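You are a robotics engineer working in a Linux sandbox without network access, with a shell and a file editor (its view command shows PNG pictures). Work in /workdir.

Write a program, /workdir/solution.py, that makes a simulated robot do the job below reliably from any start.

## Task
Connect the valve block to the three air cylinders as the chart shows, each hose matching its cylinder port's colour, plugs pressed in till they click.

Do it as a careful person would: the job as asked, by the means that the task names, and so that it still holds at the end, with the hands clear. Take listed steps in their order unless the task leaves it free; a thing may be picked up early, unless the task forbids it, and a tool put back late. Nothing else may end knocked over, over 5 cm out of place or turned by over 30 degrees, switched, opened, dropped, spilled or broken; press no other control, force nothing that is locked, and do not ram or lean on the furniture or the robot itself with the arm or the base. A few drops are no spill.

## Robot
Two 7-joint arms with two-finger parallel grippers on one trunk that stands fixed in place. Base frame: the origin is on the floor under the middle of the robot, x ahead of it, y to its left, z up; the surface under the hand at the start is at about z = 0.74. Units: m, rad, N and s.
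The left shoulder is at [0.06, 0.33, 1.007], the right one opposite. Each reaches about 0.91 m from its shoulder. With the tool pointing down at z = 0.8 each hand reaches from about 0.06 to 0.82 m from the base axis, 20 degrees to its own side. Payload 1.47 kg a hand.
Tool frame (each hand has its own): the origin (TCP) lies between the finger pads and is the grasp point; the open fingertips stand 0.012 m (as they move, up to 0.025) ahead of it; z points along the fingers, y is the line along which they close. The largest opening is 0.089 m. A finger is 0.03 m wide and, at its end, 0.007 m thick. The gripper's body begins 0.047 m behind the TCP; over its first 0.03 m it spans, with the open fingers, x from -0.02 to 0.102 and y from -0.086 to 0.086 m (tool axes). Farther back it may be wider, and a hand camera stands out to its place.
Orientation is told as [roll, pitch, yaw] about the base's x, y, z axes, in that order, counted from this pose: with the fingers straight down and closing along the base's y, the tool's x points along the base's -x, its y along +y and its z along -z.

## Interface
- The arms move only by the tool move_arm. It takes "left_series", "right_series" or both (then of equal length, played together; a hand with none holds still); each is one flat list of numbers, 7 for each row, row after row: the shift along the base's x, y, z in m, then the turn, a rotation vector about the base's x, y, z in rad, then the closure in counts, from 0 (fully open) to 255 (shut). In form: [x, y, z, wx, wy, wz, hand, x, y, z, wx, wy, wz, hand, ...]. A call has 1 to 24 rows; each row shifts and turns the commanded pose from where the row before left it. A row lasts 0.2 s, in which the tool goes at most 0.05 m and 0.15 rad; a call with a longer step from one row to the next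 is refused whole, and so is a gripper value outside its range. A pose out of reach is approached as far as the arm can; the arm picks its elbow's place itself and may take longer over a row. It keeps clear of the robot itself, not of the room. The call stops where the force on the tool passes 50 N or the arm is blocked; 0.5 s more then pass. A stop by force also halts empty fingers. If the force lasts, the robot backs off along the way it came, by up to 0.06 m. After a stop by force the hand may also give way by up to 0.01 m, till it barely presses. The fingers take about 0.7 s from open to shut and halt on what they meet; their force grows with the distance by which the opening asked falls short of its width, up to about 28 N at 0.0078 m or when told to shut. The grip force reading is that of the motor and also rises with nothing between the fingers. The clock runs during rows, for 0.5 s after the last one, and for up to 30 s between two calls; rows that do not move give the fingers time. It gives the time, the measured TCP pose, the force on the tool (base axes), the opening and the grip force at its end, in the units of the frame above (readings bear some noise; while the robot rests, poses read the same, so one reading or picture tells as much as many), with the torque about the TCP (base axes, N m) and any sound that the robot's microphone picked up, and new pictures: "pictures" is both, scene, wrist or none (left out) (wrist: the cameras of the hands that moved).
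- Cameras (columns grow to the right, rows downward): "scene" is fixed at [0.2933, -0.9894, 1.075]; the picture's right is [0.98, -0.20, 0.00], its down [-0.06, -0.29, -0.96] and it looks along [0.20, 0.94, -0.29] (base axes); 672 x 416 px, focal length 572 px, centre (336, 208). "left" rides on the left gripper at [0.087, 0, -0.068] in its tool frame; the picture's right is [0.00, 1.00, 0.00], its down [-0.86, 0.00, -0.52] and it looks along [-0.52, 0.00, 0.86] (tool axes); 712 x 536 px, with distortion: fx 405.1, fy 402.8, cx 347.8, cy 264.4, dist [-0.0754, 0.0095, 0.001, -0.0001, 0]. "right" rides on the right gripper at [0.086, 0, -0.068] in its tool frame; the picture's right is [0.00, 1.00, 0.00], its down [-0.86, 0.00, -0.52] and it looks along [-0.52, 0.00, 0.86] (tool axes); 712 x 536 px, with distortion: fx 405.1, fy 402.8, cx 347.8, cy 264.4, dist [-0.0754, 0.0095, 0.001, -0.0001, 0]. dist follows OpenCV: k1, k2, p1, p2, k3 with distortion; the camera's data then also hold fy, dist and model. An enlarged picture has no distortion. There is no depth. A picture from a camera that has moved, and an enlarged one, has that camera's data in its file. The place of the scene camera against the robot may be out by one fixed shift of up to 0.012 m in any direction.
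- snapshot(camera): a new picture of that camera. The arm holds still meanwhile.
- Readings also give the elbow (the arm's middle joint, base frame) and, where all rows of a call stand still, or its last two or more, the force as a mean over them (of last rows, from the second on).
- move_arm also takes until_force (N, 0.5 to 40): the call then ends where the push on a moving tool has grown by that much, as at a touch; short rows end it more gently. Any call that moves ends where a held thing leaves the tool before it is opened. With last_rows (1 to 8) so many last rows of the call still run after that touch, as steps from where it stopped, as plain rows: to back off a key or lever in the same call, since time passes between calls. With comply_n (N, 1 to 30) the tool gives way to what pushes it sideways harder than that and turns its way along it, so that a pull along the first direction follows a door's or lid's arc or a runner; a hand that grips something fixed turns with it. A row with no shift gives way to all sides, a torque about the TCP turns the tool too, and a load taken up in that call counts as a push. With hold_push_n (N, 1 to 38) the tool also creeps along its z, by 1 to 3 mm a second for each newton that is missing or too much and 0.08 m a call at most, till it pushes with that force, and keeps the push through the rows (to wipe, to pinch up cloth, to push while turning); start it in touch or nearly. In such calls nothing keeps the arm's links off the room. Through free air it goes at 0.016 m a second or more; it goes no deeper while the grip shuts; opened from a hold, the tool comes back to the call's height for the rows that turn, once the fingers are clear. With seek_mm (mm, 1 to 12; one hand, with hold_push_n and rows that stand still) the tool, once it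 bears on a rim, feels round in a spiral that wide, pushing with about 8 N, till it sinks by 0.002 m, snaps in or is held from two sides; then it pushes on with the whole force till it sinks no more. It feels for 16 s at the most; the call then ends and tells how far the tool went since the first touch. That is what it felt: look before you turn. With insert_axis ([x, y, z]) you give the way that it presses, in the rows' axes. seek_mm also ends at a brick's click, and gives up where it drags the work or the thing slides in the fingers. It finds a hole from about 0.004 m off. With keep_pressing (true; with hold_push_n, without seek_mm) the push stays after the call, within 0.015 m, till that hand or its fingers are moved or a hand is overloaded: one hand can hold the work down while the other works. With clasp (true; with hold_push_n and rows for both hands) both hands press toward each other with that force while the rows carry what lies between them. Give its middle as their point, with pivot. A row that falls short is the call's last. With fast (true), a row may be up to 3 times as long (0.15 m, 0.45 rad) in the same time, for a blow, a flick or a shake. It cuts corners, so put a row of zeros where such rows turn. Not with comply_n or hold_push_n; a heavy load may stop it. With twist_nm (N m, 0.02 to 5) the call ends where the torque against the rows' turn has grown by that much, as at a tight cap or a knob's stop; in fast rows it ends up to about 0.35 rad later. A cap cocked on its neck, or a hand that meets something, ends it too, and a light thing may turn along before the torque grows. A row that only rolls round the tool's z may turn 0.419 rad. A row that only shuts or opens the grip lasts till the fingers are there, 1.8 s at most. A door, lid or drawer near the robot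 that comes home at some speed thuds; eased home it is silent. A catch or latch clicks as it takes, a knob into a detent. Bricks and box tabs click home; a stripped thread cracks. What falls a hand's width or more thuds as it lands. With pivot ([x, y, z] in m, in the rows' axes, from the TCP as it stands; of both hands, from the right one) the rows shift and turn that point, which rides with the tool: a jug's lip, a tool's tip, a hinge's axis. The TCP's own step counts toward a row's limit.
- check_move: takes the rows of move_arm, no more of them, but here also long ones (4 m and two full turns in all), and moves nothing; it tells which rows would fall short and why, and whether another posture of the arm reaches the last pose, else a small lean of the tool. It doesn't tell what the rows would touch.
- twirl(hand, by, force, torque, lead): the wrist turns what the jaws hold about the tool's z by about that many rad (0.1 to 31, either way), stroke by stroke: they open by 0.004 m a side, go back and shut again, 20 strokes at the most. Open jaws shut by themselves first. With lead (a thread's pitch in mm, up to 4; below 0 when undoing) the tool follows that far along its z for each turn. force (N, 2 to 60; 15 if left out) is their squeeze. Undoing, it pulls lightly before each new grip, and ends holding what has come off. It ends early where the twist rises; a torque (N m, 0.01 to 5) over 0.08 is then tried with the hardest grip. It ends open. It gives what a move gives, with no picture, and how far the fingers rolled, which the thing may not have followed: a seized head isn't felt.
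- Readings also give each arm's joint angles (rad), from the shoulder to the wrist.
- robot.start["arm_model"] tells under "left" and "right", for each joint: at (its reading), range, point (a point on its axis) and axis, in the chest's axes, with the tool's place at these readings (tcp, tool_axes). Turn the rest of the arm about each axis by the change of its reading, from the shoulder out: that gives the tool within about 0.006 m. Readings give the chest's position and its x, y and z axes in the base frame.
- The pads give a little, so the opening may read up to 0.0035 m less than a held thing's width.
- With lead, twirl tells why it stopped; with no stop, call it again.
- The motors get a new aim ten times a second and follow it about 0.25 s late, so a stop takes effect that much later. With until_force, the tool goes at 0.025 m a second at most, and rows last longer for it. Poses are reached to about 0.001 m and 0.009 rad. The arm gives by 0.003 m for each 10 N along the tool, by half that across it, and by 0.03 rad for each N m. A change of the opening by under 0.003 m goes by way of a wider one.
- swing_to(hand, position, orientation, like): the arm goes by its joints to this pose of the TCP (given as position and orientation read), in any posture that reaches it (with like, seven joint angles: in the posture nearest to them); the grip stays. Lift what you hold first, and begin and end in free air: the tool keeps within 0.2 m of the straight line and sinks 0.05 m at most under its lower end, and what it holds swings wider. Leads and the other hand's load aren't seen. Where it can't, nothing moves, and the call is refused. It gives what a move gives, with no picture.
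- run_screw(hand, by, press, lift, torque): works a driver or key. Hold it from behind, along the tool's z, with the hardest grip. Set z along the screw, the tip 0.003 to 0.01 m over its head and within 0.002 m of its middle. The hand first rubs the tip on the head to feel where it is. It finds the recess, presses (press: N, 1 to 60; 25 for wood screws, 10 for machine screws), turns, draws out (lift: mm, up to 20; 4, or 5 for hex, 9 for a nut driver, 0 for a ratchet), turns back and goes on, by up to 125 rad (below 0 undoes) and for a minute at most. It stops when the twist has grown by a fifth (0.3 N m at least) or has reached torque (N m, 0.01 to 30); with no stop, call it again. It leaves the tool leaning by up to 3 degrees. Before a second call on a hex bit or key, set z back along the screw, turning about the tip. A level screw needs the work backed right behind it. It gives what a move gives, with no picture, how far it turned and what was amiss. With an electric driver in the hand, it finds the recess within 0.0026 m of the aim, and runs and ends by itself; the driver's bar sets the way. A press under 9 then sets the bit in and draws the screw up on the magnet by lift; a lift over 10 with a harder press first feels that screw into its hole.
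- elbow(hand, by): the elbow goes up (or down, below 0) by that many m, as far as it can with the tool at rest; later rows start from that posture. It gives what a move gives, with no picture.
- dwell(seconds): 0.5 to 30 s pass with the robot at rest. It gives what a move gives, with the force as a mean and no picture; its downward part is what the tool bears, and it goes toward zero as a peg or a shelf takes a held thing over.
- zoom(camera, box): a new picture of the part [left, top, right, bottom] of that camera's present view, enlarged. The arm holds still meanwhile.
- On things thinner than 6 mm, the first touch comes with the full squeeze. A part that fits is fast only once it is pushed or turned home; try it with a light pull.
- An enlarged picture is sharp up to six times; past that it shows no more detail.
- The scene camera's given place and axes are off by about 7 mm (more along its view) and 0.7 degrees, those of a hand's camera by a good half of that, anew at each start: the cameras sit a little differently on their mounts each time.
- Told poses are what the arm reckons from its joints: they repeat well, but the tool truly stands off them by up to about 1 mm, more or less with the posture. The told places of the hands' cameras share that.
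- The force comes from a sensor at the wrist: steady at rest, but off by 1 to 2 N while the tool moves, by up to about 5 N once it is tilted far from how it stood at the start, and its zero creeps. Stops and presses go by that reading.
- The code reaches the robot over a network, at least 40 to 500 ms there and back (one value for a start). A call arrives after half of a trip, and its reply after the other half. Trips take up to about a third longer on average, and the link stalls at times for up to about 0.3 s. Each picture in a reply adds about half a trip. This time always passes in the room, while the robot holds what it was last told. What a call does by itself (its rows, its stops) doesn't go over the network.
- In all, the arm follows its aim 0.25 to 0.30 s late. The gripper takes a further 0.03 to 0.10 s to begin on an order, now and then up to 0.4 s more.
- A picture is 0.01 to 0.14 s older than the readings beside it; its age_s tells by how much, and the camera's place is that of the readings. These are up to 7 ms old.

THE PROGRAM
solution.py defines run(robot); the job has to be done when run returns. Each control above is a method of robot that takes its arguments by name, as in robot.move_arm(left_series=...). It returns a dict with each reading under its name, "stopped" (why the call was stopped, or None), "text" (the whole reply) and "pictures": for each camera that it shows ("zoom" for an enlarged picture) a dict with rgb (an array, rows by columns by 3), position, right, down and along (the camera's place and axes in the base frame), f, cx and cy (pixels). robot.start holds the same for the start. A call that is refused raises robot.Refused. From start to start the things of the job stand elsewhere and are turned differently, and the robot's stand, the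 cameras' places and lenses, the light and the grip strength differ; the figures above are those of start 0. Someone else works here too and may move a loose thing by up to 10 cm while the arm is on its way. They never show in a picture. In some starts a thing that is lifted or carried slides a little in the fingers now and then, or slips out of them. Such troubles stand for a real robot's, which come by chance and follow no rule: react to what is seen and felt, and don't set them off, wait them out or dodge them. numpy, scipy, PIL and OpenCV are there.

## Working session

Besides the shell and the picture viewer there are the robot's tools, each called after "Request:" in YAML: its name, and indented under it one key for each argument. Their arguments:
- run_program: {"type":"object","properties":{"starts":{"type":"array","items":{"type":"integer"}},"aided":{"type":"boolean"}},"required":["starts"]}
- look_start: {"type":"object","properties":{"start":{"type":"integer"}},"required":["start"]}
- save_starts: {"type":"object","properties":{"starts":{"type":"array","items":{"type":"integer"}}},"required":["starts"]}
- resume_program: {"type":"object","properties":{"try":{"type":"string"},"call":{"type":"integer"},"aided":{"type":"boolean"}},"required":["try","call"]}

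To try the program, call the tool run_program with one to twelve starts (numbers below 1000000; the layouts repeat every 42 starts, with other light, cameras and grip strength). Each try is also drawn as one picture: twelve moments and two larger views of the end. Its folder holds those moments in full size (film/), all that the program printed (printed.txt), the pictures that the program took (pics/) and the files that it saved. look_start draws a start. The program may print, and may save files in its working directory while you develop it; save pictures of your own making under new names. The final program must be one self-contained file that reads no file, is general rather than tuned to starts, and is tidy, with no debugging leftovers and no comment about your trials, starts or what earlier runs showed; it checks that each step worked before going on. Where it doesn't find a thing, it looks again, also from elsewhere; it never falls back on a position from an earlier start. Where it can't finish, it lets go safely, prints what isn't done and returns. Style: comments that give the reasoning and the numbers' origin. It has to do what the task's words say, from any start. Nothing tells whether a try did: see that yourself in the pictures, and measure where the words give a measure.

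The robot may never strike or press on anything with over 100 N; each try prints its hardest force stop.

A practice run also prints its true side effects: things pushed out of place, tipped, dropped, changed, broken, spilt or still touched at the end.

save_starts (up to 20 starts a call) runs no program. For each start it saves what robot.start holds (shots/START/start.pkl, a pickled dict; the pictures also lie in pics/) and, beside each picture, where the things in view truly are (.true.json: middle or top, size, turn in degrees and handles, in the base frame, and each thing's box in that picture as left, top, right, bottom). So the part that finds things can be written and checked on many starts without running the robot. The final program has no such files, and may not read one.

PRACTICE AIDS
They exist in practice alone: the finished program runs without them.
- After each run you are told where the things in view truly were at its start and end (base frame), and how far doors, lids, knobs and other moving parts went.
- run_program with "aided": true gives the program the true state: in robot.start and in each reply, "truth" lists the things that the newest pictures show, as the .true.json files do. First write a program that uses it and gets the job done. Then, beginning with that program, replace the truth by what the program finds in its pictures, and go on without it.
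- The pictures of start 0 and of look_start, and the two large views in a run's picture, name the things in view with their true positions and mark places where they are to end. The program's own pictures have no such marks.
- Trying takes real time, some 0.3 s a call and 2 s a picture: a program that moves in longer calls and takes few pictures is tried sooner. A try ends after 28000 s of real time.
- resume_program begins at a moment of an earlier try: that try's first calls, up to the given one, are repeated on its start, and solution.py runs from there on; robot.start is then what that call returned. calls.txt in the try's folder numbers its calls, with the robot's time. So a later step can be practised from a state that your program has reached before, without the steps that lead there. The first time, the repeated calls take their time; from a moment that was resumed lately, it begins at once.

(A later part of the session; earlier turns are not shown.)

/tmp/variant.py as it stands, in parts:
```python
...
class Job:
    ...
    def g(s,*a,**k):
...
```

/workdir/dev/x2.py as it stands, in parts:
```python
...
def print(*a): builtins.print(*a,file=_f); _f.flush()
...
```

View /workdir/view/m85d.png

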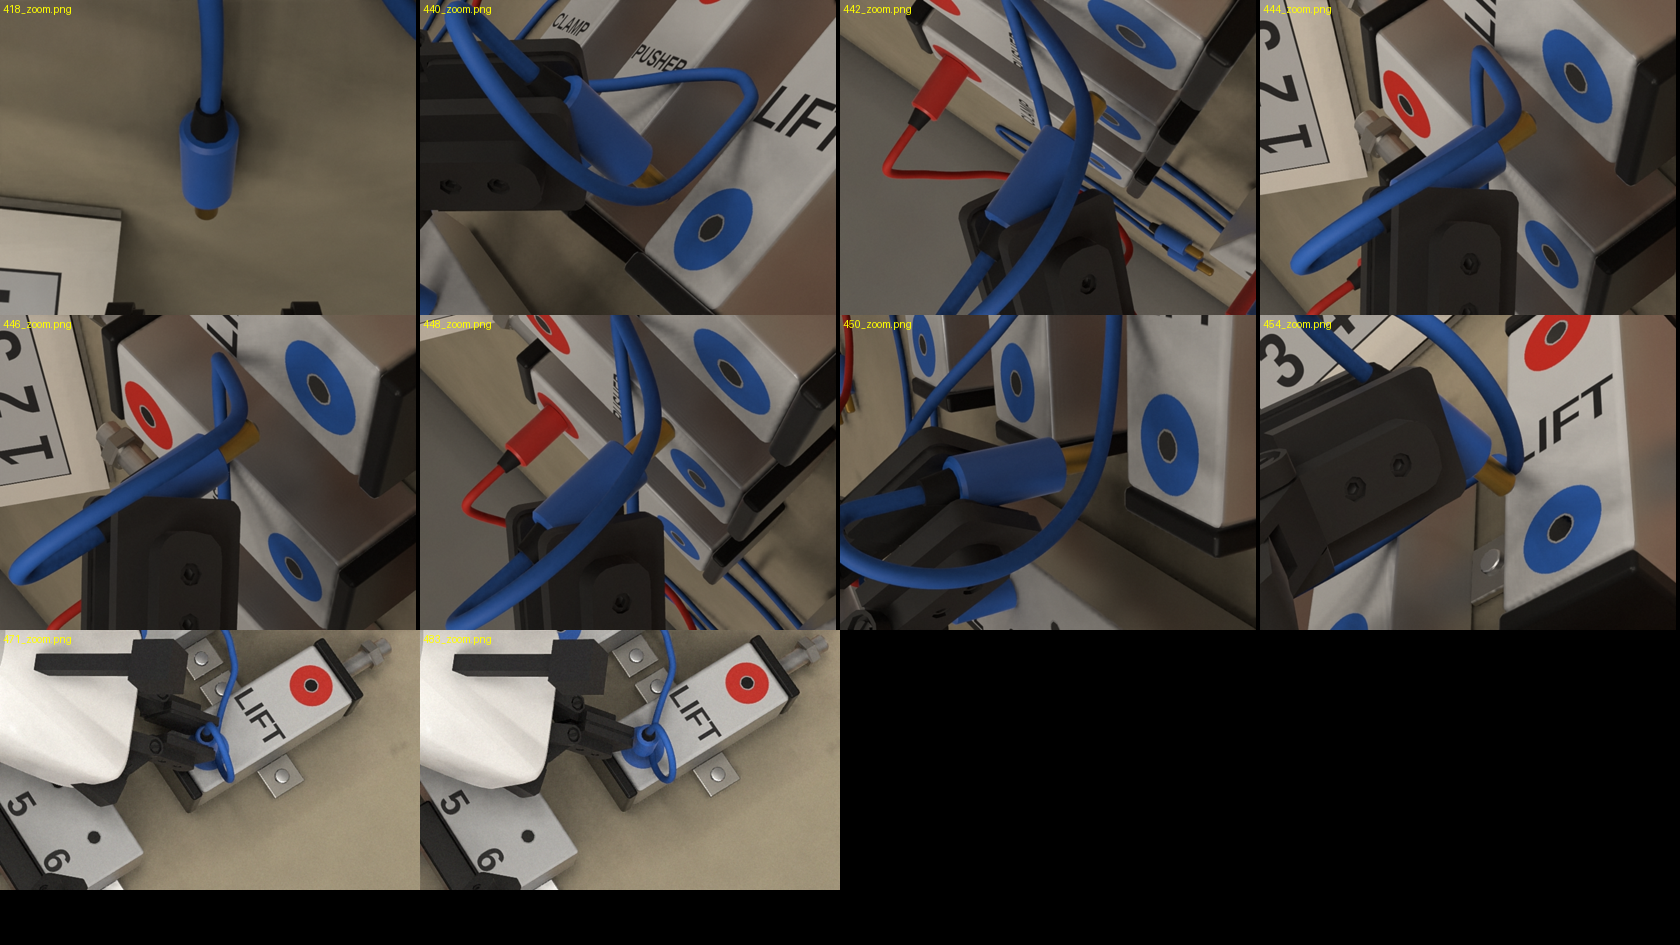

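```bash
cd /workdir; cp dev/final_v040.py solution.py; head -n $(wc -l < solution.py) runs/040_start85/solution.py | cmp - solution.py && echo "same code as in the test, without the practice additions"; python3 -c "
import runpy; g=runpy.run_path('solution.py'); print(callable(g['run']))"; grep -n "open(\|practice\|log(\|time\.\|truth\|import " solution.py; awk 'length>100' solution.py | wc -l; diff dev/final_v039.py solution.py
```

```text
same code as in the test, without the practice additions
True
2:import collections
3:import itertools
4:import re
6:import cv2
7:import numpy as np
8:from scipy import ndimage
9:from scipy.optimize import least_squares
10:from scipy.spatial.transform import Rotation
108:        logs = np.log(rgb + 6)
733:                    options.append((np.log(gains[index]) - 0.07 * effort, index))
0
1509a1510
>         self.brought = {}                   # the colour of the plug that was brought to a port
1517a1519
>         self.blocks = collections.Counter()     # how often a hose was in that plug's way
1605a1608
>             self.note_unlatched(views, colour)
1659a1663,1671
>     def note_unlatched(self, views, colour):
>         """A plug that slides out of the fingers can stay in its port without having clicked.
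> 
>         A port with a plug in it gives a misfit of about 1.2, an empty one of 1.45 or more."""
>         for key in self.brought.keys() - self.seated.keys():
>             if (self.brought[key] == colour
>                     and rise_in_port(views, self.room, colour, key)[1] < 1.35):
>                 self.seated[key], self.unlatched = colour, key
> 
1891c1903,1907
<         hindered, misses, sweeps = False, 0, 0
---
>         self.brought[key] = held.colour
>         # The barrel would come down on a hose that runs within 0.009 m of the port's middle, and
>         # a hose's course is known to about 0.003 m. One that was in the way before still is.
>         self.blocks[key] += any(norm(hose.course - port).min() < 0.012 for hose in self.all_hoses())
>         hindered, misses, sweeps = self.blocks[key] > 0, 0, 0
1898c1914,1915
<                     radius = min(0.006 + 0.005 * sweeps, 0.012 if key[0] == "valve" else 0.022)
---
>                     widest = 0.012 if key[0] == "valve" else 0.022
>                     radius = min(0.006 + 0.005 * self.blocks[key], widest)
1913c1930,1931
<                     self.seated[key], self.tries[key], self.seizures[key] = held.colour, 0, 0
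---
>                     self.seated[key] = held.colour
>                     self.tries[key] = self.blocks[key] = self.seizures[key] = 0
1916a1935
>                 self.blocks[key] += hindered
2218c2237
<     # twelve plugs. After twice that time, more handling would only tangle the hoses further.
---
>     # twelve plugs. After three times that, more handling would only tangle the hoses further.
2220c2239
<     while not done and steps < 120 and job.link.readings["t"] < 3600:
---
>     while not done and steps < 150 and job.link.readings["t"] < 5400:
```

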